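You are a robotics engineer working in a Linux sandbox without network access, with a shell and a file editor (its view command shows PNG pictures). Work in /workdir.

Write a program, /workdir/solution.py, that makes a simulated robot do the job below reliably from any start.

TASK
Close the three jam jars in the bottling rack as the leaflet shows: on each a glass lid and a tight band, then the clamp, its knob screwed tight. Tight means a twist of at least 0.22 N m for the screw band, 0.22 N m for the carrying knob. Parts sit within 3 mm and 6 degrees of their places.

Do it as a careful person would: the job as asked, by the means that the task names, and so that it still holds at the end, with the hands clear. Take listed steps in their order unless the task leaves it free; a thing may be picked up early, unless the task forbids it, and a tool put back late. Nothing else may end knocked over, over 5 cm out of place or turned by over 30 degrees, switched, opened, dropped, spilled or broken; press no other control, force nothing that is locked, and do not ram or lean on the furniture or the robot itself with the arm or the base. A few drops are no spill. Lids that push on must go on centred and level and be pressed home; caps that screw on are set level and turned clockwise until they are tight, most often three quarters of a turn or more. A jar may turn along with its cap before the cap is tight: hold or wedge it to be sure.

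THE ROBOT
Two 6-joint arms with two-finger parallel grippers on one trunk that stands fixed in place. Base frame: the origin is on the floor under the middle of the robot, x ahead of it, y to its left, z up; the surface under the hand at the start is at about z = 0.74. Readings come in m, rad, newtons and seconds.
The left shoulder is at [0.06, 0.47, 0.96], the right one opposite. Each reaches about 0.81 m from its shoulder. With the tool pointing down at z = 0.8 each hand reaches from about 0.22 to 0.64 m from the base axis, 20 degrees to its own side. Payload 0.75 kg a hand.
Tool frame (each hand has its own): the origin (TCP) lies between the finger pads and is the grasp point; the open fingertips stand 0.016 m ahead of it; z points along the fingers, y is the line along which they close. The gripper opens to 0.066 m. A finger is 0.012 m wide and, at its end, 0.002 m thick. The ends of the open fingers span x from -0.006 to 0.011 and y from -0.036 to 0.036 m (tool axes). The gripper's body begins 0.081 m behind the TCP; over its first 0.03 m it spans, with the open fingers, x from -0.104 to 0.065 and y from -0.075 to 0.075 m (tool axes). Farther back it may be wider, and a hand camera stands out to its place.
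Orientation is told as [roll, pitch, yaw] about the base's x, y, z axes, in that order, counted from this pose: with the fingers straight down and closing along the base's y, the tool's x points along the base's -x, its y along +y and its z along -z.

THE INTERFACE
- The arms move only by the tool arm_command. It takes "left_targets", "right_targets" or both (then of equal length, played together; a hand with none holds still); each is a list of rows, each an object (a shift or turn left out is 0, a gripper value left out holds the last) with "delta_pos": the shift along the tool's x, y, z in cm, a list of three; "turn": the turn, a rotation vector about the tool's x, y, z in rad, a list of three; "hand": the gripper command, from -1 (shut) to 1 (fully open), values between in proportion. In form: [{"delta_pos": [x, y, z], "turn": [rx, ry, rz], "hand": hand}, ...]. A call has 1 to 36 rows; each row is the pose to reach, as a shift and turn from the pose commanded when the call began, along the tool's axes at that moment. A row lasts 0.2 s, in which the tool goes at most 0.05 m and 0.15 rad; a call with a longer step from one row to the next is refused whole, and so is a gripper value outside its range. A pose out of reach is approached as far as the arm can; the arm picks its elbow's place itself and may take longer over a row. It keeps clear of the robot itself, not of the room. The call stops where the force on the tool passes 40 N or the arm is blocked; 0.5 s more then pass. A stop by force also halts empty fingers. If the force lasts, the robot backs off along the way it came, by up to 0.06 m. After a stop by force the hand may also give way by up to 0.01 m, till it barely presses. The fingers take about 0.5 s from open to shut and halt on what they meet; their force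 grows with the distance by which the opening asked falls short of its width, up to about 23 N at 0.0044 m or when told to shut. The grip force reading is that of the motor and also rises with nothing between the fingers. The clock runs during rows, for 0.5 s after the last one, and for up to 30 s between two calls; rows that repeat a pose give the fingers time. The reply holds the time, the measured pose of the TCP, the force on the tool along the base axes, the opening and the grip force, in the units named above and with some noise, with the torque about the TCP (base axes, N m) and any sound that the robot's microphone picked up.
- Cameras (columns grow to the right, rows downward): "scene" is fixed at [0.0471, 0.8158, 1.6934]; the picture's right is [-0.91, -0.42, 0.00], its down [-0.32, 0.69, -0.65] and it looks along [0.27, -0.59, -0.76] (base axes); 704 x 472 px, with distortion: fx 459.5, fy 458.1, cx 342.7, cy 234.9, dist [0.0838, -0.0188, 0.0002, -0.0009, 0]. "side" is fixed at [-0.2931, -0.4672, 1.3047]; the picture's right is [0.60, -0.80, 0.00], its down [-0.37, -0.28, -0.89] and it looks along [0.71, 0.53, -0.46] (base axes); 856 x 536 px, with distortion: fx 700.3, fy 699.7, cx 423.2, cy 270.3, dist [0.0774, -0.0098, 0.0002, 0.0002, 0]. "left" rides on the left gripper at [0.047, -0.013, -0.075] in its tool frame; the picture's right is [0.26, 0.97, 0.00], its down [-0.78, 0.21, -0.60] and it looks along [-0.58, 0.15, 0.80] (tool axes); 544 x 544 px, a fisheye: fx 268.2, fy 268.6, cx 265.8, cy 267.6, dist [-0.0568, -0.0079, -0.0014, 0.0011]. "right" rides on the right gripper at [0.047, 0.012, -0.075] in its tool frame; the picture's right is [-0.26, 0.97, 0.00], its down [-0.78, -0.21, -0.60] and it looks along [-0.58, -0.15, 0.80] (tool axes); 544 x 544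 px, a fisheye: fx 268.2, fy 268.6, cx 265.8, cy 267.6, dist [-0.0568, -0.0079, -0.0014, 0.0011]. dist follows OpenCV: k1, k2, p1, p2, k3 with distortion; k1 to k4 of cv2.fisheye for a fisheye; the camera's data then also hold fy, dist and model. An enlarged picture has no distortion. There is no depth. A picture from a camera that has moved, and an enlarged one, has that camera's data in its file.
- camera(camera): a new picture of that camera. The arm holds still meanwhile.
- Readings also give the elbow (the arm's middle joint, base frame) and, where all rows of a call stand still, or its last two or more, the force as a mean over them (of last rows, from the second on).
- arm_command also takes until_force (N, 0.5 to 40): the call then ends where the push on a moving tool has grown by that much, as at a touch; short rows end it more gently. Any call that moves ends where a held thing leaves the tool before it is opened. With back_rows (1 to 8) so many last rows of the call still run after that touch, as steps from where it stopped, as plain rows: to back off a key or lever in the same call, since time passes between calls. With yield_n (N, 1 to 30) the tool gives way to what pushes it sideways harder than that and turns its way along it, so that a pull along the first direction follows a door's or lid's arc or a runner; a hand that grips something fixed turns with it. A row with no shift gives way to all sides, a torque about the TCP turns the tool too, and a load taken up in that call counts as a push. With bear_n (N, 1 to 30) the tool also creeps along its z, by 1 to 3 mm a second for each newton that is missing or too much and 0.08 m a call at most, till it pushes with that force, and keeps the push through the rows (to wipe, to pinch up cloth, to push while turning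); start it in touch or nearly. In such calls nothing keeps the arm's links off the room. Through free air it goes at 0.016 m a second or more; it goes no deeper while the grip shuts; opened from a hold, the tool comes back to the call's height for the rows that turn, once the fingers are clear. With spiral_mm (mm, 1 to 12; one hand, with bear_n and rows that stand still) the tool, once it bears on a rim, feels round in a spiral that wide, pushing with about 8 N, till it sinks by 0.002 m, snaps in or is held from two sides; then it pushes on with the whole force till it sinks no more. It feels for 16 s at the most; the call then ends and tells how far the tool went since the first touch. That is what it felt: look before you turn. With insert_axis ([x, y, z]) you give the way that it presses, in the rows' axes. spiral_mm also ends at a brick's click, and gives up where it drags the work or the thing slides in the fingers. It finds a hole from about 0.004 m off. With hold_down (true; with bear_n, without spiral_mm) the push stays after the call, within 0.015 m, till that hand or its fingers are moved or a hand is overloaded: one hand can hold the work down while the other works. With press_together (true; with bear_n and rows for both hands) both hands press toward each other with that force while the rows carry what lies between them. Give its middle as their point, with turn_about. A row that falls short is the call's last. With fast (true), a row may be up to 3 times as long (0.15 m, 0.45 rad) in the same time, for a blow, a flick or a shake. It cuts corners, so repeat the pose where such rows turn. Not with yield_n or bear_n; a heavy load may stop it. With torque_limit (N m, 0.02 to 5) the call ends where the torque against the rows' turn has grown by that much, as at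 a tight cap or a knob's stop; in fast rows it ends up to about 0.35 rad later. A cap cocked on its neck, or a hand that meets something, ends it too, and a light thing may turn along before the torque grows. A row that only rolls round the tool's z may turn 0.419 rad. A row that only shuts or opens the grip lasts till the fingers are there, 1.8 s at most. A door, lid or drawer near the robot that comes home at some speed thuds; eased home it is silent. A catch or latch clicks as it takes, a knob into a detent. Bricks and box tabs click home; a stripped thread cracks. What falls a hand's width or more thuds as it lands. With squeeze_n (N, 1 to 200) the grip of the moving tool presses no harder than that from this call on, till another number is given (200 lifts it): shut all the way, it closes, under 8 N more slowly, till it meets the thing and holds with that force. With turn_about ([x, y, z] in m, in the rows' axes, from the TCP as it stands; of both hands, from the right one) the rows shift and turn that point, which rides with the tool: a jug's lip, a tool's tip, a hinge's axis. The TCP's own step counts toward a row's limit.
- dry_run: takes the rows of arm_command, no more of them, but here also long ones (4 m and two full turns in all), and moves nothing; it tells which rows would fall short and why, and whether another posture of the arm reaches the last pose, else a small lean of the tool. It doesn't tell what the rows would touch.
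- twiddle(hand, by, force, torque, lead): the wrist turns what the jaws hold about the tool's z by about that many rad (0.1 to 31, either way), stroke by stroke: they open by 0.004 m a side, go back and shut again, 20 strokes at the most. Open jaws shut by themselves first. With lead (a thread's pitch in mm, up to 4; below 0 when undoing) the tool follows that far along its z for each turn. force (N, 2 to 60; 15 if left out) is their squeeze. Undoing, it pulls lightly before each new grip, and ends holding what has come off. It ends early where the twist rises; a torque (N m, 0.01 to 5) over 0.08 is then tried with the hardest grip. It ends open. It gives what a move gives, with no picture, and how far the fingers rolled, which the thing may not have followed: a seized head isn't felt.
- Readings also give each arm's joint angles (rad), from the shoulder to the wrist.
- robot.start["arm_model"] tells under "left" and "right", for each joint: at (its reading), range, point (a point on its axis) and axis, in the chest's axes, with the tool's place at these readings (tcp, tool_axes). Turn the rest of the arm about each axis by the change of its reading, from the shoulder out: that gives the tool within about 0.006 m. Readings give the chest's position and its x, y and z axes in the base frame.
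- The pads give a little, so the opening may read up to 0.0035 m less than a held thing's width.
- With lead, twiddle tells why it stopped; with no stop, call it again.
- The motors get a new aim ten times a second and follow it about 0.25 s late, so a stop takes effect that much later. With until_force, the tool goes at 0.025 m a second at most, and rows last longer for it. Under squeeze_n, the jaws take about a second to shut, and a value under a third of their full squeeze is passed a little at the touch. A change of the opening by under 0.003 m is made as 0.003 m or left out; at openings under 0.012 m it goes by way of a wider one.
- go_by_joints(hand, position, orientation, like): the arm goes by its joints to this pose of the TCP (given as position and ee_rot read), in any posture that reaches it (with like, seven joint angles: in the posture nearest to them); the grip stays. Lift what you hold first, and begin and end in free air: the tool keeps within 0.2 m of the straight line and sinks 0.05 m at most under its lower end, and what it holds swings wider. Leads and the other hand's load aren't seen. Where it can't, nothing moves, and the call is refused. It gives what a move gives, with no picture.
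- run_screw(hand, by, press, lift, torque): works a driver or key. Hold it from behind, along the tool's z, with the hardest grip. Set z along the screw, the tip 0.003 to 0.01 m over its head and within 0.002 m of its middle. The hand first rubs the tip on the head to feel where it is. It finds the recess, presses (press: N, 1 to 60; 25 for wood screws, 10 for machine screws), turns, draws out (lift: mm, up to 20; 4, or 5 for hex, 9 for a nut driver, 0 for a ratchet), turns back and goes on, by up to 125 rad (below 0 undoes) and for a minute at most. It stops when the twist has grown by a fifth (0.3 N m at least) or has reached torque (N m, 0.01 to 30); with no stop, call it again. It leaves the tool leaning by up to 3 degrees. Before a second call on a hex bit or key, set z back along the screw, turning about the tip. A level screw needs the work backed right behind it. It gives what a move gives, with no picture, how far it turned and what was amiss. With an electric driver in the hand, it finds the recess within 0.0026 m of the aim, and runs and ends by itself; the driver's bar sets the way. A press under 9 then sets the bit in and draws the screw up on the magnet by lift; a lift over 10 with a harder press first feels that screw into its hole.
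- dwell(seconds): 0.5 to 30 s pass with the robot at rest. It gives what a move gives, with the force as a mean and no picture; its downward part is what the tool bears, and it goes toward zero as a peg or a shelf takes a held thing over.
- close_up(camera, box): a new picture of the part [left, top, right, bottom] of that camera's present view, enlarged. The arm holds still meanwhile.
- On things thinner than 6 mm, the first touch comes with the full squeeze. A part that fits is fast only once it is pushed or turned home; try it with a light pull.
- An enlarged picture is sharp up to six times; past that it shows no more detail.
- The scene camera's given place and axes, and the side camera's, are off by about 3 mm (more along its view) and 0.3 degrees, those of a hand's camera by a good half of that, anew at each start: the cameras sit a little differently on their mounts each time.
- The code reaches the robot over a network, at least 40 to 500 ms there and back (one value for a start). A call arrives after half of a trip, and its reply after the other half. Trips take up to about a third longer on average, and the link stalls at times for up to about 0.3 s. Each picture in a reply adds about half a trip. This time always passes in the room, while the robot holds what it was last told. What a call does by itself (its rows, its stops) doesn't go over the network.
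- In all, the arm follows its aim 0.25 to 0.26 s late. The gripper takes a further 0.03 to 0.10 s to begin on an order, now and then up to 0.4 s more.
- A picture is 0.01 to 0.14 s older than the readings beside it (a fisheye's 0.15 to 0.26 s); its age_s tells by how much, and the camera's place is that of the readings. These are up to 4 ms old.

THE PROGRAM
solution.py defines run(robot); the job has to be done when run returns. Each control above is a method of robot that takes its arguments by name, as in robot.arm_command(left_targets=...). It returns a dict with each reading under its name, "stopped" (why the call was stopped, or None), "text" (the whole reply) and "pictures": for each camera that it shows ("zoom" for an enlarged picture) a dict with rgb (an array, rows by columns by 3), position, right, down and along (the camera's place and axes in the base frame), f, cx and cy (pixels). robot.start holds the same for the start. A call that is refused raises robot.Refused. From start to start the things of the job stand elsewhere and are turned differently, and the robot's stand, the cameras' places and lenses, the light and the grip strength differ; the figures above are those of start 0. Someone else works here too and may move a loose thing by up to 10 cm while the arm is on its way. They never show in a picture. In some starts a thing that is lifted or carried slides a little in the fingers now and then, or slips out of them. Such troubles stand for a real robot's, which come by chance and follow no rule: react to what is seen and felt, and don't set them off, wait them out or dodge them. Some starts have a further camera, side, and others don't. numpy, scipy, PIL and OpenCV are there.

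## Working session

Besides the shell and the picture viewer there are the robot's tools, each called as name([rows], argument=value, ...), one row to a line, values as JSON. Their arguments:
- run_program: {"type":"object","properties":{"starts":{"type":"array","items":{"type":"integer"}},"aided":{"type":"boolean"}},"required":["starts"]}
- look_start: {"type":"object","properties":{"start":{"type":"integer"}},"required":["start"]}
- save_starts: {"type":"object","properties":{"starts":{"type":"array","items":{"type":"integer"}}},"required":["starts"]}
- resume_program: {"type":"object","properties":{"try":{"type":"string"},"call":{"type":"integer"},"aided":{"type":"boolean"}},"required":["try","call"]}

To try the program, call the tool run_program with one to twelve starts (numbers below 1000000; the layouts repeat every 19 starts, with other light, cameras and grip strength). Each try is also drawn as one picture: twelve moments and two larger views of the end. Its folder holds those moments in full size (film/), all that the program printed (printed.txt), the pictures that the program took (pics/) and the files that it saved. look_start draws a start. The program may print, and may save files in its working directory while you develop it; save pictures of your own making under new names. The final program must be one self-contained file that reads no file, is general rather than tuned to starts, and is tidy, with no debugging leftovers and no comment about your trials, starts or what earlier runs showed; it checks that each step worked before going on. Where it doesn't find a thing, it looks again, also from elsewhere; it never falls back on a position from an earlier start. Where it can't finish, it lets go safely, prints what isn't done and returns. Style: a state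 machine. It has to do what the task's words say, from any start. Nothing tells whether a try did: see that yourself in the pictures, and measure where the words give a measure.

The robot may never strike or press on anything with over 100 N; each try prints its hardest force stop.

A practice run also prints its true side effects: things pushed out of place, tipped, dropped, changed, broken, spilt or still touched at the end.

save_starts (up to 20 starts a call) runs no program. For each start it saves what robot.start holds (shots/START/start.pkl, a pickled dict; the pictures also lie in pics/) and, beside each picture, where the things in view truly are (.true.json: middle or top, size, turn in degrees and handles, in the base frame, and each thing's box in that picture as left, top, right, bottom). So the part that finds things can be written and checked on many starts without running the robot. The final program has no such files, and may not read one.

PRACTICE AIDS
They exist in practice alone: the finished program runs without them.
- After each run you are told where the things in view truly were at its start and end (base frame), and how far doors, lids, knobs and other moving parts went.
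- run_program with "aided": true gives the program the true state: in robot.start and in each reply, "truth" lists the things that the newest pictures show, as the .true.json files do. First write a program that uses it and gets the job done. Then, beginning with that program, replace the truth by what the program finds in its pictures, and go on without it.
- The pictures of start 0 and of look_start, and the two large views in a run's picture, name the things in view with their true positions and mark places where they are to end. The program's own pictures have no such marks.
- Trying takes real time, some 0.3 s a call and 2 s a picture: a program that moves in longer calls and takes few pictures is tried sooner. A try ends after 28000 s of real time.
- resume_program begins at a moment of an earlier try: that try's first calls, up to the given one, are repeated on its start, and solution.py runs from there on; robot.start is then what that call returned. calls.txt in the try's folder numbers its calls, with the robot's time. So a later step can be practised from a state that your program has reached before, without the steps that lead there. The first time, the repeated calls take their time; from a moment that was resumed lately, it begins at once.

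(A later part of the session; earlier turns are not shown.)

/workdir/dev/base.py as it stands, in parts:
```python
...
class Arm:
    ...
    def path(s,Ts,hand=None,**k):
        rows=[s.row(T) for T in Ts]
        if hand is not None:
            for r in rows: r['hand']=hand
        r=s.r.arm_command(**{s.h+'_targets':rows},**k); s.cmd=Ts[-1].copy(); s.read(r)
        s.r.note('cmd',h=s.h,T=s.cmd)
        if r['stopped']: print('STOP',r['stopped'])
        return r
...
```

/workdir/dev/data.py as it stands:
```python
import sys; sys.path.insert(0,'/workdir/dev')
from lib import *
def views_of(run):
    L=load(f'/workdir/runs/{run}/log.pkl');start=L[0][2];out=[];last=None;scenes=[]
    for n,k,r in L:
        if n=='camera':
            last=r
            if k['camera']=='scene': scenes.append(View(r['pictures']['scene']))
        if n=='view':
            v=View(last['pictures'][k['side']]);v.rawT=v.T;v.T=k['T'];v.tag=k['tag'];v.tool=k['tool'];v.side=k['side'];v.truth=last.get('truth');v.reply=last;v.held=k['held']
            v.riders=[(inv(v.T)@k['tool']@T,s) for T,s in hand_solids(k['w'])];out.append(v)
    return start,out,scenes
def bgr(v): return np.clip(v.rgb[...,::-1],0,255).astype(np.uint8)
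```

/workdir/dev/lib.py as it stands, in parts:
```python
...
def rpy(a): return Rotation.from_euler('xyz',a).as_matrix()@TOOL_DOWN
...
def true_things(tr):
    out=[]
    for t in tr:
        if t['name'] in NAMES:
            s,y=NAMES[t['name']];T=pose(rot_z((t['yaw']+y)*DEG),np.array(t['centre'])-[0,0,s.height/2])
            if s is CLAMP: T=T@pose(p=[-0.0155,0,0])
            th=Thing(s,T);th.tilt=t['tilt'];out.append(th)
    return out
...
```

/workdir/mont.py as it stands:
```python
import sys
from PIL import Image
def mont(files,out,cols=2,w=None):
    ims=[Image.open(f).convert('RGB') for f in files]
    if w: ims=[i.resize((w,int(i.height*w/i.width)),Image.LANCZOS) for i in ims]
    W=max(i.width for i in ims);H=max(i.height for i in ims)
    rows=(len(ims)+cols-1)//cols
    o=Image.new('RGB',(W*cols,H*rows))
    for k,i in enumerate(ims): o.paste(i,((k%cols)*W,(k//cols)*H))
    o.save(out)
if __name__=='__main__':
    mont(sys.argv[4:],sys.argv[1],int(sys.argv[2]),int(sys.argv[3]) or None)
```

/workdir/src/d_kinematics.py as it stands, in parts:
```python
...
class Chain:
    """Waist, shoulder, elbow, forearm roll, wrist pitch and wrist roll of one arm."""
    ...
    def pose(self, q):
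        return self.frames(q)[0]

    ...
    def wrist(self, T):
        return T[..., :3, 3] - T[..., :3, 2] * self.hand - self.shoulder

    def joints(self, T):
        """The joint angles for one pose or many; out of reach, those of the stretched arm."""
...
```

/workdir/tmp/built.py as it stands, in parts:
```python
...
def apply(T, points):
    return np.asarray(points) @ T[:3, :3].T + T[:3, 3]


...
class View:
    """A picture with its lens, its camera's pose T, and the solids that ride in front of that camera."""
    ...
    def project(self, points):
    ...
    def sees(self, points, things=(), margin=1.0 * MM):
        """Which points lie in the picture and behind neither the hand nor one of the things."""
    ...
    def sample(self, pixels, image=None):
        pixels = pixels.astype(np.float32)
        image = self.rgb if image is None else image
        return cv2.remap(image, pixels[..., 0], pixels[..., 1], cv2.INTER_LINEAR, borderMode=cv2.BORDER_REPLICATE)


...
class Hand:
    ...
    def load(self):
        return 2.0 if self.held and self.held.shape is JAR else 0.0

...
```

```bash
cd /workdir; grep -v "cand\|look #\|  turn" runs/012_start226/notes.txt | cut -c1-200 | awk 'NR>8 && (NR<42 || NR>125)' | head -120; grep "  turn" runs/012_start226/notes.txt | cut -c1-215 | sed -n '1,22p'
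```

```text
CHOOSE t=128 #46
 route clamp(609 -99 760) t0 <err(2.5 -0.6 -0.4) t0 y-0.1> 1.11 right h8 lean42 (499 101 848)
PICK t=128 #46
  measure n171 q0.34 x0.7 (-1.6 0.2 -0.8 4.2 -9.5 -12.2) clamp(607 -99 759) t1 <err(0.9 -0.4 -1.2) t0 y-0.8>
 ## 53 arm_command the right wrist leant on something, up to 9 N
 ## 54 arm_command the right wrist leant on something, up to 10 N
 ## 55 arm_command the right wrist leant on something, up to 13 N
 ## 56 arm_command the right wrist leant on something, up to 14 N
 ## 57 arm_command the right wrist leant on something, up to 14 N
  settle (-1.7 3.6 1.0) #57
 ## 58 arm_command the right wrist leant on something, up to 16 N
  down (-0.1 5.6 12.1) (-8.6 -0.6 11.3)
!!! SETBACK the fingers do not get down to the clamp
RECOVER t=172 #58
 ## 59 arm_command the right wrist leant on something, up to 12 N
 ## 60 arm_command the right wrist leant on something, up to 11 N
 ## 61 arm_command the right wrist leant on something, up to 14 N
CHOOSE t=176 #62
SEARCH t=176 #62
CHOOSE t=199 #69
 route clamp(608 -99 760) t0 <err(1.7 -0.2 0.1) t0 y0.2> 0.96 right h8 lean42 (499 101 848)
PICK t=199 #69
  measure n171 q0.32 x0.6 (0.0 0.3 -1.6 3.6 -7.2 -15.9) clamp(608 -99 758) t0 <err(1.7 0.1 -1.5) t0 y-0.7>
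 ## 75 arm_command the right wrist leant on something, up to 7 N
 ## 76 arm_command the right wrist leant on something, up to 13 N
 ## 77 arm_command the right wrist leant on something, up to 16 N
 ## 78 arm_command the right wrist leant on something, up to 16 N
 ## 79 arm_command the right wrist leant on something, up to 17 N
  settle (-0.5 2.7 1.8) #79
 ## 80 arm_command the right wrist leant on something, up to 17 N
  down (0.5 5.4 11.0) (-16.3 -2.4 10.2)
!!! SETBACK the fingers do not get down to the clamp
RECOVER t=225 #80
!!! SETBACK the fingers do not get down to the clamp
RECOVER t=398 #163
 ## 164 arm_command the right wrist leant on something, up to 16 N
 ## 165 arm_command the right wrist leant on something, up to 17 N
 ## 166 arm_command the right wrist leant on something, up to 22 N
 ## 167 arm_command the right wrist leant on something, up to 10 N
CHOOSE t=403 #167
SEARCH t=403 #167
CHOOSE t=420 #173
 route clamp(607 -99 760) t0 <err(1.3 -0.3 0.1) t0 y0.2> 1.11 right h8 lean42 (499 101 848)
PICK t=420 #173
 ## 175 arm_command the right wrist leant on something, up to 8 N
  measure n171 q0.33 x0.7 (0.4 0.3 -1.8 4.4 -7.6 -18.0) clamp(608 -99 758) t1 <err(1.7 -0.0 -1.7) t0 y-0.9>
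 ## 177 arm_command the right wrist leant on something, up to 16 N
 ## 178 arm_command the right wrist leant on something, up to 7 N
 ## 179 arm_command the right wrist leant on something, up to 25 N
 ## 180 arm_command the right wrist leant on something, up to 26 N
 ## 181 arm_command the right wrist leant on something, up to 26 N
 ## 182 arm_command the right wrist leant on something, up to 29 N
 ## 183 arm_command the right wrist leant on something, up to 28 N
  settle (0.2 2.3 2.9) #183
 ## 184 arm_command the right wrist leant on something, up to 29 N
  down (2.4 5.8 11.8) (-13.9 2.4 11.8)
!!! SETBACK the fingers do not get down to the clamp
RECOVER t=446 #184
 ## 185 arm_command the right wrist leant on something, up to 16 N
 ## 186 arm_command the right wrist leant on something, up to 18 N
 ## 187 arm_command the right wrist leant on something, up to 27 N
 ## 188 arm_command the right wrist leant on something, up to 16 N
CHOOSE t=451 #188
SEARCH t=451 #188
CHOOSE t=475 #195
 route clamp(608 -99 759) t0 <err(1.7 -0.7 -0.6) t0 y0.2> 1.11 right h8 lean42 (499 101 848)
PICK t=475 #195
 ## 197 arm_command the right wrist leant on something, up to 16 N
  measure n171 q0.33 x0.5 (0.3 0.4 -1.1 7.2 -9.5 -19.6) clamp(608 -99 758) t1 <err(2.0 -0.3 -1.7) t0 y-0.9>
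 ## 199 arm_command the right wrist leant on something, up to 10 N
 ## 200 arm_command the right wrist leant on something, up to 9 N
 ## 201 arm_command the right wrist leant on something, up to 22 N
 ## 202 arm_command the right wrist leant on something, up to 32 N | hardest press of base, trunk or arm so far: 31 N
 ## 203 go_by_joints the right wrist leant on something, up to 31 N | hardest press of base, trunk or arm so far: 31 N
   resync #203
 ## 204 arm_command the right wrist leant on something, up to 21 N | hardest press of base, trunk or arm so far: 31 N
 ## 205 arm_command the right wrist leant on something, up to 22 N | hardest press of base, trunk or arm so far: 31 N
 ## 206 arm_command the right wrist leant on something, up to 20 N | hardest press of base, trunk or arm so far: 31 N
  settle (-7.0 7.3 -4.0) #206
 ## 207 arm_command the right wrist leant on something, up to 31 N | hardest press of base, trunk or arm so far: 31 N
  down (-1.8 7.0 8.2) (26 23 10.2)
!!! SETBACK the fingers do not get down to the clamp
RECOVER t=499 #207
 ## 208 arm_command the right wrist leant on something, up to 31 N | hardest press of base, trunk or arm so far: 31 N
 ## 209 arm_command the right wrist leant on something, up to 31 N | hardest press of base, trunk or arm so far: 31 N
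 ## 210 arm_command the right wrist leant on something, up to 34 N | hardest press of base, trunk or arm so far: 31 N
 ## 211 arm_command the right wrist leant on something, up to 15 N | hardest press of base, trunk or arm so far: 31 N
CHOOSE t=504 #211
SEARCH t=504 #211
 ## 212 arm_command hardest press of base, trunk or arm so far: 31 N
 ## 213 arm_command hardest press of base, trunk or arm so far: 31 N
 ## 215 arm_command hardest press of base, trunk or arm so far: 31 N
 ## 217 arm_command hardest press of base, trunk or arm so far: 31 N
 ## 218 arm_command hardest press of base, trunk or arm so far: 31 N
CHOOSE t=532 #219
 route clamp(602 -95 759) t0 <err(1.7 -0.6 -0.5) t0 y0.7> 1.12 right h8 lean42 (499 101 848)
PICK t=532 #219
 ## 220 arm_command hardest press of base, trunk or arm so far: 31 N
  measure n138 q0.40 x1.3 (-1.5 -1.8 0.4 -16.5 -0.9 -3.3) clamp(600 -97 760) t1 <err(0.2 -2.4 -0.1) t0 y0.5>
 ## 222 arm_command hardest press of base, trunk or arm so far: 31 N
 ## 223 arm_command hardest press of base, trunk or arm so far: 31 N
 ## 224 arm_command hardest press of base, trunk or arm so far: 31 N
 ## 225 arm_command the right wrist leant on something, up to 5 N | hardest press of base, trunk or arm so far: 31 N
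 ## 226 arm_command the right wrist leant on something, up to 4 N | hardest press of base, trunk or arm so far: 31 N
 ## 227 arm_command the right wrist leant on something, up to 13 N | hardest press of base, trunk or arm so far: 31 N
 ## 228 arm_command the right wrist leant on something, up to 13 N | hardest press of base, trunk or arm so far: 31 N
  settle (1.6 0.9 1.4) #228
 ## 229 arm_command the right wrist leant on something, up to 8 N | hardest press of base, trunk or arm so far: 31 N
  down (-4.7 1.4 -4.0) (7.4 2.7 10.2)
!!! SETBACK the fingers do not get down to the clamp
RECOVER t=551 #229
 ## 230 arm_command hardest press of base, trunk or arm so far: 31 N
 ## 231 arm_command hardest press of base, trunk or arm so far: 31 N
 ## 232 arm_command hardest press of base, trunk or arm so far: 31 N
 ## 233 arm_command hardest press of base, trunk or arm so far: 31 N
CHOOSE t=556 #233
SEARCH t=556 #233
 ## 234 arm_command hardest press of base, trunk or arm so far: 31 N
 ## 236 arm_command hardest press of base, trunk or arm so far: 31 N
 ## 238 arm_command hardest press of base, trunk or arm so far: 31 N
  turn 0: 15 w34.5 Mz -0.10 lag 7.9 (-8.4 8.4 -5.4) (0.3 0.4 -1.4) knob(499 101 888) t0 <err(0.2 -0.3 -0.2) t0> clamp(499 101 856) t0 <err(-0.1 0.0 -0.5) t0 y1.9>
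  turn 0: 30 w34.5 Mz -0.14 lag 10.0 (-10.8 9.9 -6.1) (0.3 0.2 -1.4) knob(499 101 888) t0 <err(0.2 -0.3 -0.3) t0> clamp(499 101 856) t0 <err(-0.1 0.0 -0.5) t0 y1.9>
  turn 0: 45 w34.5 Mz -0.02 lag 0.1 (-9.0 7.7 -4.8) (0.3 -0.2 -1.5) knob(499 101 888) t0 <err(0.2 -0.3 -0.3) t0> clamp(499 101 856) t0 <err(-0.1 0.0 -0.5) t0 y1.9>
  turn 0: 60 w34.5 Mz 0.07 lag 0.1 (24 -23 -0.1) (0.2 -0.4 -1.4) knob(499 101 888) t0 <err(0.2 -0.3 -0.4) t0> clamp(499 101 856) t0 <err(-0.1 0.0 -0.5) t0 y1.9>
  turn 0: 75 w34.5 Mz 0.00 lag -0.1 (-17.2 13.9 -8.6) (-0.1 -0.5 -1.0) knob(499 101 888) t0 <err(0.2 -0.3 -0.4) t0> clamp(499 101 856) t0 <err(-0.1 0.0 -0.5) t0 y1.9>
  turn 0: 90 w34.5 Mz 0.08 lag 0.1 (-19.3 13.9 0.4) (-0.0 -0.7 -1.1) knob(499 101 888) t0 <err(0.2 -0.3 -0.5) t0> clamp(499 101 856) t0 <err(-0.1 0.0 -0.5) t0 y1.9>
  turn 0: 105 w34.5 Mz 0.07 lag 0.2 (-24 17.9 0.0) (-0.2 -0.8 -1.1) knob(499 101 887) t0 <err(0.2 -0.3 -0.5) t0> clamp(499 101 856) t0 <err(-0.1 0.0 -0.5) t0 y1.9>
  turn 0: 120 w34.5 Mz 0.07 lag 0.1 (-10.5 7.9 3.6) (-0.4 -0.8 -1.4) knob(499 101 887) t0 <err(0.2 -0.3 -0.6) t0> clamp(499 101 856) t0 <err(-0.1 0.0 -0.5) t0 y1.9>
  turn 0: 132 w34.5 Mz -0.11 lag 0.8 (13.8 -9.9 5.7) (-0.5 -0.9 -1.5) knob(499 101 887) t0 <err(0.2 -0.3 -0.6) t0> clamp(499 101 856) t0 <err(-0.1 0.0 -0.5) t0 y1.9>
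  turn 1: 147 w34.5 Mz -0.12 lag 10.7 (-19.3 19.0 -5.2) (-0.3 0.3 -1.5) knob(499 101 887) t0 <err(1.2 -0.3 -0.7) t0> clamp(499 101 856) t0 <err(0.9 -0.2 -0.5) t0 y2.9>
  turn 1: 162 w34.5 Mz 0.06 lag -0.1 (10.4 -11.4 -1.6) (-0.0 -0.5 -1.6) knob(499 101 887) t0 <err(1.2 -0.3 -0.7) t0> clamp(499 101 856) t0 <err(0.9 -0.2 -0.5) t0 y2.9>
  turn 1: 177 w34.5 Mz 0.05 lag 0.1 (4.9 -5.7 -5.0) (-0.6 -0.8 -1.5) knob(499 101 887) t0 <err(1.2 -0.3 -0.8) t0> clamp(499 101 856) t0 <err(0.9 -0.2 -0.5) t0 y2.9>
  turn 1: 192 w34.5 Mz 0.09 lag -0.3 (23 -22 -0.2) (-0.7 -1.1 -1.5) knob(499 101 887) t0 <err(1.2 -0.3 0.2) t0> clamp(499 101 856) t0 <err(0.9 -0.2 -0.5) t0 y2.9>
  turn 1: 207 w34.5 Mz 0.07 lag -0.1 (-14.6 11.6 -5.3) (-0.8 -1.2 -1.5) knob(499 101 887) t0 <err(1.2 -0.3 0.1) t0> clamp(499 101 856) t0 <err(0.9 -0.2 -0.5) t0 y2.9>
  turn 1: 222 w34.5 Mz 0.05 lag -0.2 (-11.2 7.2 -0.1) (-0.8 -1.5 -1.7) knob(499 101 887) t0 <err(1.2 -0.3 0.1) t0> clamp(499 101 856) t0 <err(0.9 -0.2 -0.5) t0 y2.9>
  turn 1: 237 w34.5 Mz 0.06 lag 0.0 (-23 18.3 0.2) (-1.1 -1.5 -1.7) knob(499 101 887) t0 <err(1.2 -0.3 0.0) t0> clamp(499 101 856) t0 <err(0.9 -0.2 -0.5) t0 y2.9>
  turn 1: 252 w34.5 Mz 0.07 lag 0.1 (-13.8 9.3 -0.8) (-1.3 -1.5 -1.7) knob(499 101 887) t0 <err(1.2 -0.3 -0.0) t0> clamp(499 101 856) t0 <err(0.9 -0.2 -0.5) t0 y2.9>
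  turn 1: 264 w34.5 Mz 0.13 lag 0.1 (-26 19.7 0.3) (-1.8 -1.3 -1.8) knob(499 101 887) t0 <err(1.2 -0.3 -0.1) t0> clamp(499 101 856) t0 <err(0.9 -0.2 -0.5) t0 y2.9>
  turn 2: 279 w34.5 Mz -0.11 lag 11.7 (-15.8 15.0 -7.9) (-0.0 0.5 0.8) knob(499 101 887) t0 <err(1.2 -0.3 -0.1) t0> clamp(499 101 856) t0 <err(0.9 -0.2 -0.5) t0 y2.9>
  turn 2: 294 w34.5 Mz -0.11 lag 26.1 (-18.9 19.1 -9.9) (-0.2 0.6 0.9) knob(499 101 887) t0 <err(1.2 -0.3 -0.2) t0> clamp(499 101 856) t0 <err(0.9 -0.2 -0.5) t0 y2.9>
  turn 2: 309 w34.5 Mz 0.08 lag -0.0 (15.4 -15.8 -2.2) (0.1 -1.0 0.8) knob(499 101 887) t0 <err(1.2 -0.3 -0.2) t0> clamp(499 101 856) t0 <err(0.9 -0.2 -0.5) t0 y2.9>
  turn 2: 324 w34.5 Mz 0.03 lag -0.2 (15.6 -17.0 -2.4) (-0.0 -1.4 0.9) knob(499 101 887) t0 <err(1.2 -0.3 -0.3) t0> clamp(499 101 856) t0 <err(0.9 -0.2 -0.5) t0 y2.9>
```

```bash
cd /workdir; ls runs/012_start226/film; python3 mont.py tmp/m.png 2 700 runs/012_start226/film/0[3-6]*.png
```

```text
00_0s.png
01_28s.png
02_83s.png
03_122s.png
04_172s.png
05_221s.png
06_325s.png
07_411s.png
08_519s.png
09_650s.png
10_892s.png
11_1038s.png
```

View /workdir/tmp/m.png

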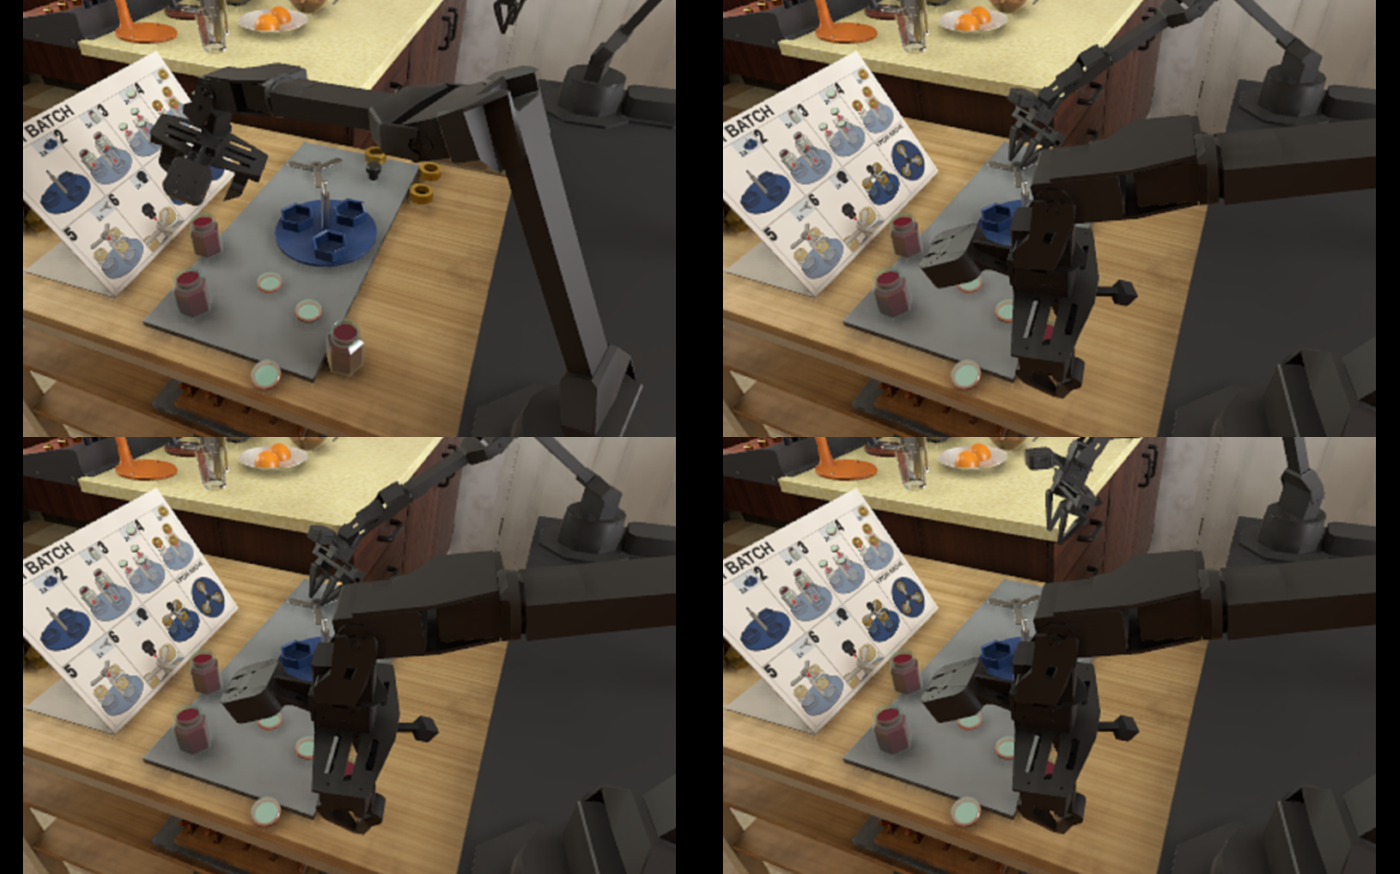

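```bash
cd /workdir; ls shots/0 shots/0/pics; python3 mont.py tmp/m.png 4 490 $(for i in $(seq 0 18); do echo shots/$i/pics/*scene.png; done); grep -h "leant" runs/*/notes.txt runs/*/calls.txt | cut -c1-100 | awk '{print $4,$5,$6}' | sort | uniq -c; grep -l leant runs/*/notes.txt
```

```text
shots/0:
pics
start.pkl

shots/0/pics:
000_left.json
000_left.png
000_left.true.json
000_right.json
000_right.png
000_right.true.json
000_scene.json
000_scene.png
000_scene.true.json
000_side.json
000_side.png
000_side.true.json
    112 the right wrist
runs/012_start226/notes.txt
```

View /workdir/tmp/m.png

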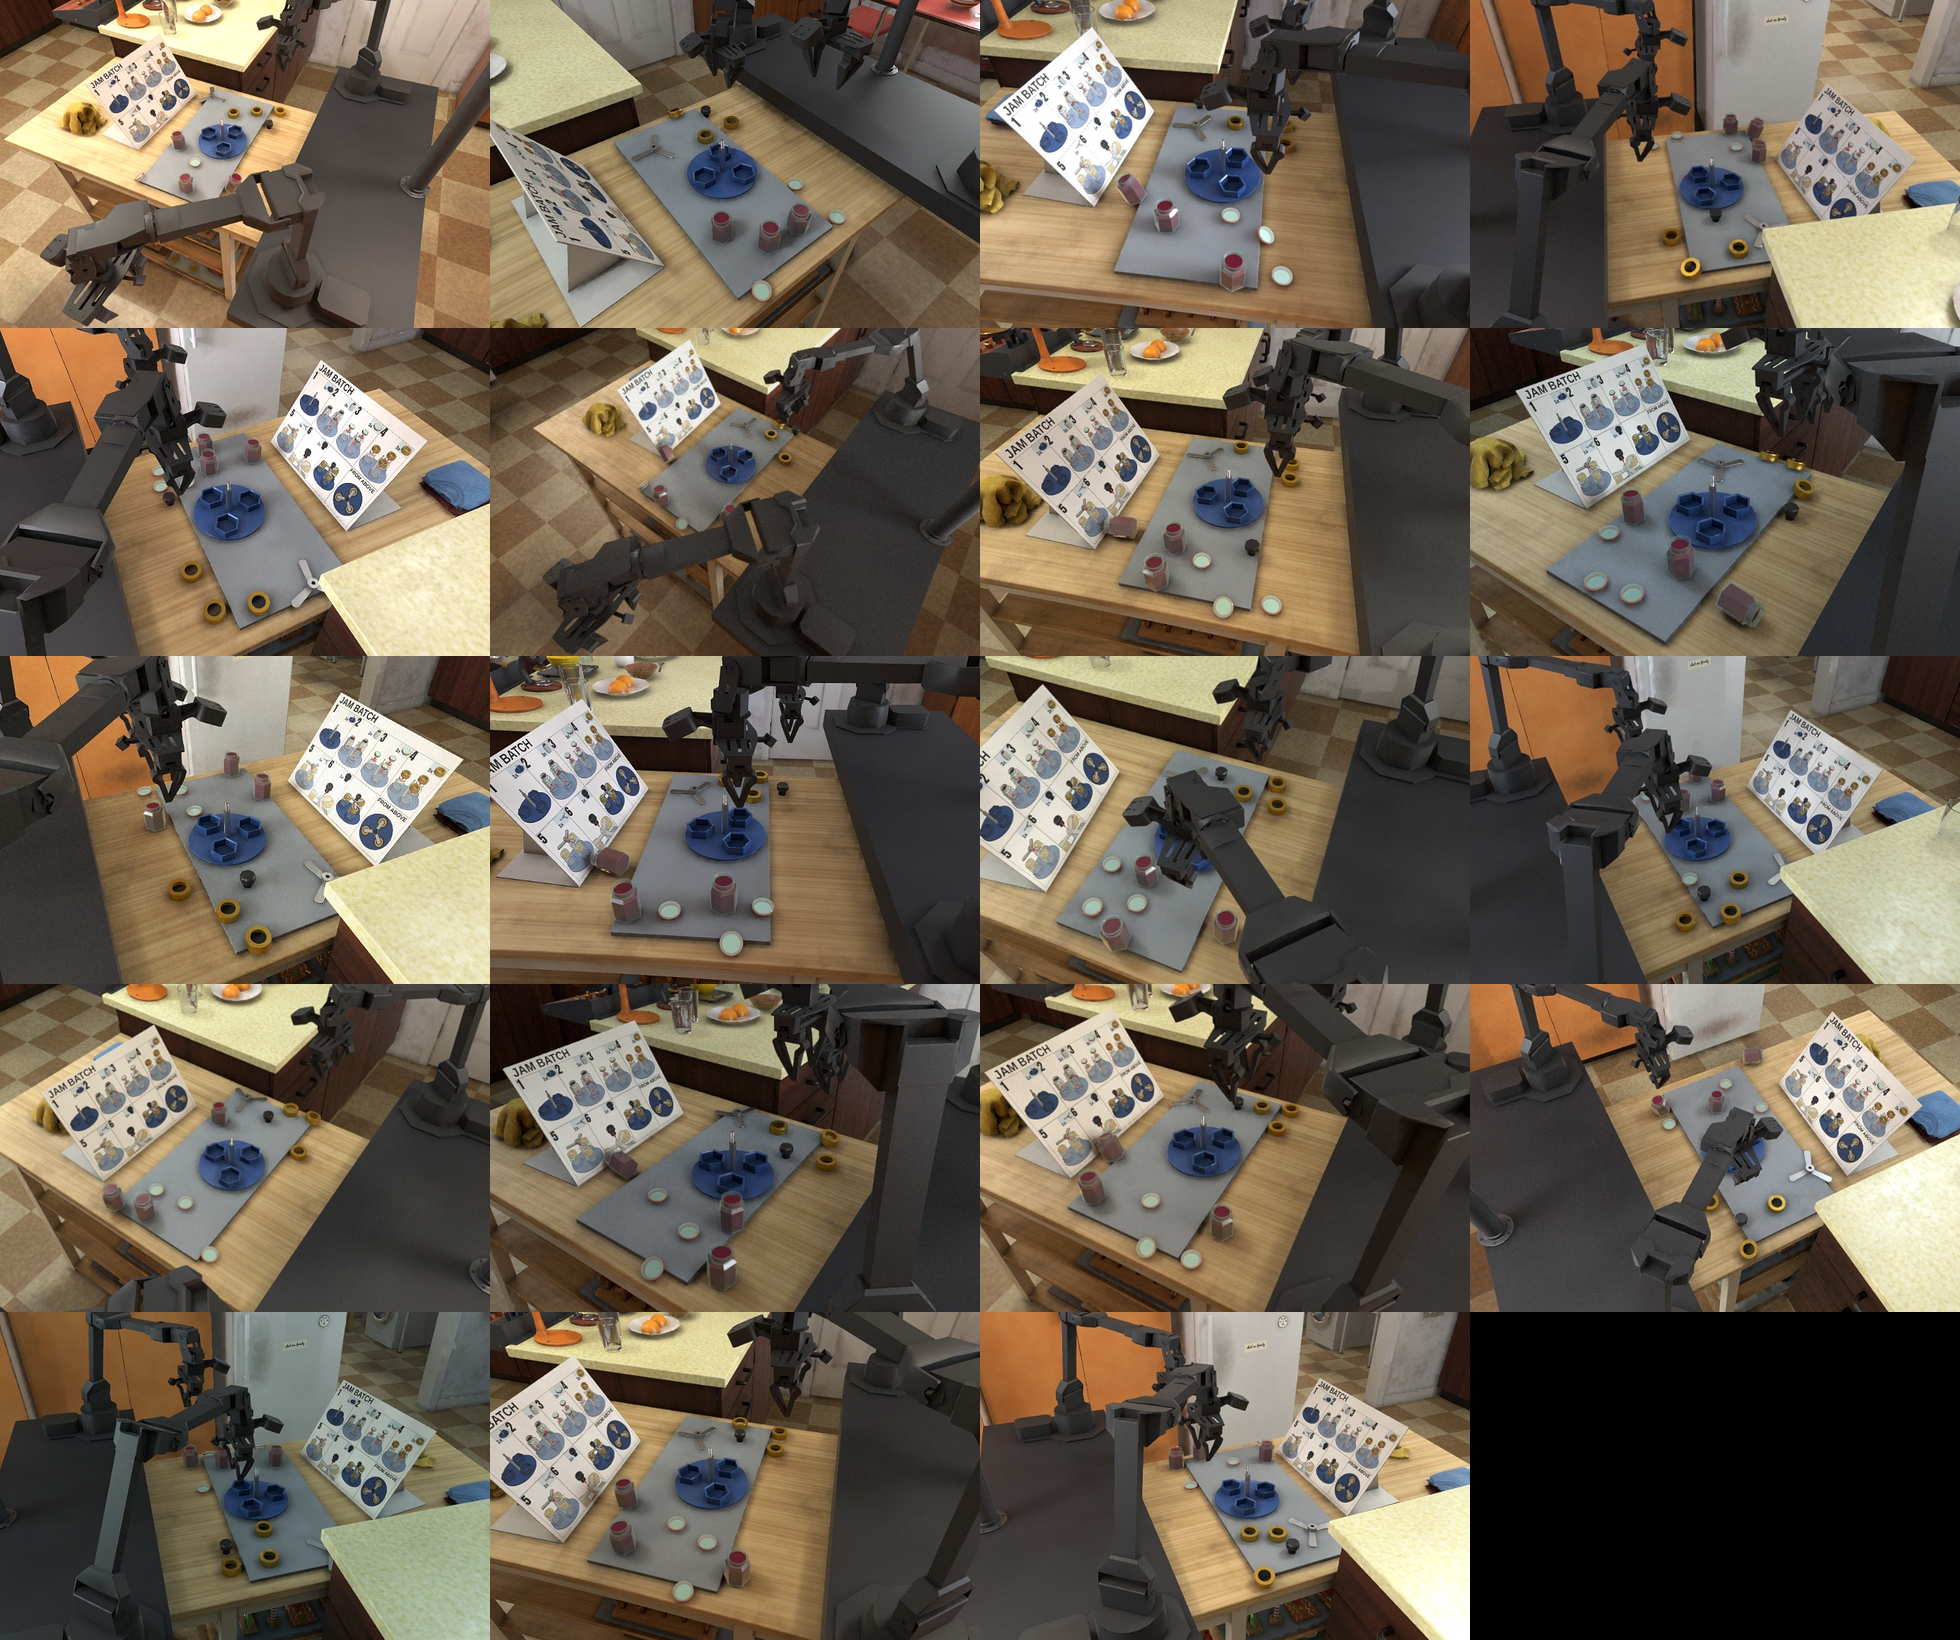

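```bash
cd /workdir; cat > tmp/tri.py <<'E'
import sys; sys.path.insert(0,'/workdir/dev')
from data import *
from scipy.optimize import least_squares
obs={4:(460,352),8:(464,339),0:(333,83),12:(389,118),17:(353,121),1:(217,121),3:(421,328),11:(443,310),18:(463,297),16:(461,315)}
y0={17:.1,3:.1,11:.05,18:-.05}
V={n:View(pickle.load(open(f'shots/{n}/start.pkl','rb'))['pictures']['scene']) for n in obs}
r=least_squares(lambda p:np.concatenate([V[n].project(p+[0,y0.get(n,0),0])-obs[n] for n in obs]),[.5,-.4,.9]);print(r.x,r.fun.round())
L=load('runs/012_start226/log.pkl');ch=Chain(L[0][2],'right');i=0
for n,k,rep in L[1:]:
    if rep:
        i+=1
        if i in(50,52,53,57,58,62,63):
            T=pose(rpy(rep['right_ee_rot']),rep['right_position']);print(i,T[:3,3],'wrist',ch.wrist(T)+ch.shoulder,'tail',apply(T,[-.104,0,-.11]),'elbow',rep['right_elbow'],ch.joints(T),'leant' in rep['text'],[k for k in rep if 'lean' in k]);print(T[:3,:3].T.round(2).tolist())
E
python3 tmp/tri.py
```

```text
[ 0.546 -0.322  0.885] [ -5.   5.  -7. -12.  18.  17.   3.   8. -10. -18.   5.   7.  -3.   4.  -1.  -4.  31.   4.  -5.   0.]Traceback (most recent call last):
  File "/workdir/tmp/tri.py", line 13, in <module>
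    T=pose(rpy(rep['right_ee_rot']),rep['right_position']);print(i,T[:3,3],'wrist',ch.wrist(T)+ch.shoulder,'tail',apply(T,[-.104,0,-.11]),'elbow',rep['right_elbow'],ch.joints(T),'leant' in rep['text'],[k for k in rep if 'lean' in k]);print(T[:3,:3].T.round(2).tolist())
               ~~~^^^^^^^^^^^^^^^^
KeyError: 'right_ee_rot'
```

```bash
cd /workdir; cat > tmp/tri.py <<'E'
import sys; sys.path.insert(0,'/workdir/dev')
from data import *
from scipy.optimize import least_squares
obs={4:(460,352),8:(464,339),0:(333,83),12:(389,118),17:(353,121),1:(217,121),3:(421,328),11:(443,310),18:(463,297),16:(461,315),15:(494,306),10:(328,21),5:(391,71),2:(336,67),6:(343,85)}
y0={17:.1,3:.1,11:.05,18:-.05,10:-.05,5:.1,2:.1,6:.05}
V={n:View(pickle.load(open(f'shots/{n}/start.pkl','rb'))['pictures']['scene']) for n in obs}
for n in obs:
    print(n,y0.get(n,0),[least_squares(lambda p:V[n].project(np.r_[p,z])-obs[n],[.5,-.4]).x-[0,y0.get(n,0)] for z in(.88,.9,.92)])
L=load('runs/012_start226/log.pkl');ch=Chain(L[0][2],'right');i=0
for n,k,rep in L[1:]:
    if rep:
        i+=1
        if i in(49,50,52,53,57,58,62,63) and 'right_ee_rot' in rep:
            T=pose(rpy(rep['right_ee_rot']),rep['right_position']);print(i,T[:3,3],'wrist',ch.wrist(T)+ch.shoulder,'tail',apply(T,[-.104,0,-.11]),'elbow',rep['right_elbow'],ch.joints(T),'leant' in rep['text'],[k for k in rep if 'lean' in k]);print(T[:3,:3].T.round(2).tolist())
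E
python3 tmp/tri.py
```

```text
4 0 [array([ 0.559, -0.316]), array([ 0.55 , -0.324]), array([ 0.541, -0.332])]
8 0 [array([ 0.547, -0.338]), array([ 0.534, -0.351]), array([ 0.522, -0.365])]
0 0 [array([ 0.64, -0.39]), array([ 0.625, -0.36 ]), array([ 0.611, -0.33 ])]
12 0 [array([ 0.572, -0.351]), array([ 0.558, -0.327]), array([ 0.545, -0.303])]
17 0.1 [array([ 0.506, -0.26 ]), array([ 0.497, -0.225]), array([ 0.488, -0.19 ])]
1 0 [array([ 0.54 , -0.361]), array([ 0.552, -0.329]), array([ 0.564, -0.298])]
3 0.1 [array([ 0.556, -0.31 ]), array([ 0.549, -0.328]), array([ 0.541, -0.347])]
11 0.05 [array([ 0.546, -0.325]), array([ 0.533, -0.341]), array([ 0.52 , -0.357])]
18 -0.05 [array([ 0.507, -0.289]), array([ 0.492, -0.31 ]), array([ 0.477, -0.331])]
16 0 [array([ 0.558, -0.318]), array([ 0.546, -0.339]), array([ 0.535, -0.36 ])]
15 0 [array([ 0.571, -0.311]), array([ 0.562, -0.318]), array([ 0.552, -0.325])]
10 -0.05 [array([ 0.688, -0.568]), array([ 0.674, -0.536]), array([ 0.661, -0.504])]
5 0.1 [array([ 0.616, -0.396]), array([ 0.6 , -0.37]), array([ 0.585, -0.343])]
2 0.1 [array([ 0.592, -0.486]), array([ 0.585, -0.444]), array([ 0.579, -0.402])]
6 0.05 [array([ 0.624, -0.459]), array([ 0.614, -0.416]), array([ 0.605, -0.373])]
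49 [ 0.601 -0.107  0.797] wrist [ 0.54  -0.222  0.949] tail [ 0.613 -0.106  0.948] elbow [0.3049, -0.343, 1.091] [ 0.476  0.931  1.133  0.73   0.592 -1.033] False []
[[-0.43, -0.63, -0.65], [-0.85, 0.53, 0.06], [0.3, 0.58, -0.76]]
52 [ 0.601 -0.102  0.784] wrist [ 0.535 -0.219  0.932] tail [ 0.61  -0.103  0.936] elbow [0.307, -0.34, 1.0851] [ 0.485  0.954  1.15   0.811  0.532 -1.102] False []
[[-0.43, -0.6, -0.67], [-0.84, 0.54, 0.06], [0.33, 0.59, -0.74]]
53 [ 0.6   -0.101  0.783] wrist [ 0.535 -0.218  0.931] tail [ 0.609 -0.103  0.934] elbow [0.3071, -0.3391, 1.0851] [ 0.487  0.955  1.152  0.81   0.527 -1.102] True ['the right wrist leant on something, up to 9 N']
[[-0.43, -0.6, -0.67], [-0.84, 0.54, 0.05], [0.33, 0.59, -0.74]]
57 [ 0.597 -0.101  0.781] wrist [ 0.533 -0.218  0.93 ] tail [ 0.607 -0.102  0.932] elbow [0.3059, -0.339, 1.0849] [ 0.489  0.954  1.158  0.808  0.531 -1.106] True ['the right wrist leant on something, up to 14 N']
[[-0.43, -0.61, -0.67], [-0.84, 0.53, 0.05], [0.32, 0.59, -0.74]]
58 [ 0.599 -0.099  0.783] wrist [ 0.533 -0.218  0.93 ] tail [ 0.607 -0.102  0.935] elbow [0.3059, -0.339, 1.0849] [ 0.49   0.953  1.161  0.833  0.518 -1.126] True ['the right wrist leant on something, up to 16 N']
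[[-0.42, -0.6, -0.68], [-0.84, 0.54, 0.05], [0.33, 0.59, -0.73]]
62 [ 0.599 -0.112  0.809] wrist [ 0.536 -0.227  0.96 ] tail [ 0.612 -0.112  0.959] elbow [0.301, -0.3471, 1.1019] [ 0.472  0.891  1.173  0.732  0.585 -1.006] False []
[[-0.46, -0.6, -0.65], [-0.83, 0.55, 0.08], [0.31, 0.57, -0.76]]
63 [ 0.603 -0.167  0.932] wrist [ 0.54  -0.238  1.107] tail [ 0.652 -0.267  1.034] elbow [0.273, -0.367, 1.1539] [0.451 0.689 1.036 0.221 0.963 0.988] False []
[[-0.8, 0.59, -0.05], [0.5, 0.72, 0.47], [0.32, 0.35, -0.88]]
```

```bash
cd /workdir; cat > tmp/cnt.py <<'E'
import sys; sys.path.insert(0,'/workdir/dev')
from data import *
rows=[]
for run in sys.argv[1:]:
    s,V,S=views_of(run);b=[t for t in true_things(s['truth']) if t.shape is BOARD][0].T[:3,3]
    G=np.stack(np.meshgrid(np.arange(0.3,0.9,.003),np.arange(-0.7,-0.1,.003)+b[1],[0.9],indexing='ij'),axis=-1)[::-1,::-1,0]
    ims=[]
    for v in S[:1]+V[:8]:
        seen=v.sees(G.reshape(-1,3)).reshape(G.shape[:2]);im=(v.sample(v.project(G))*seen[...,None])[...,::-1].astype(np.uint8).copy()
        im[::33,::3]=im[::3,::33]=(255,0,0);ims.append(im)
    rows.append(np.hstack(ims))
cv2.imwrite('tmp/m.png',np.vstack(rows))
E
python3 tmp/cnt.py 012_start226 012_start217 012_start227 010_start95 010_start97 010_start100 010_start102
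```

```text
(no output)
```

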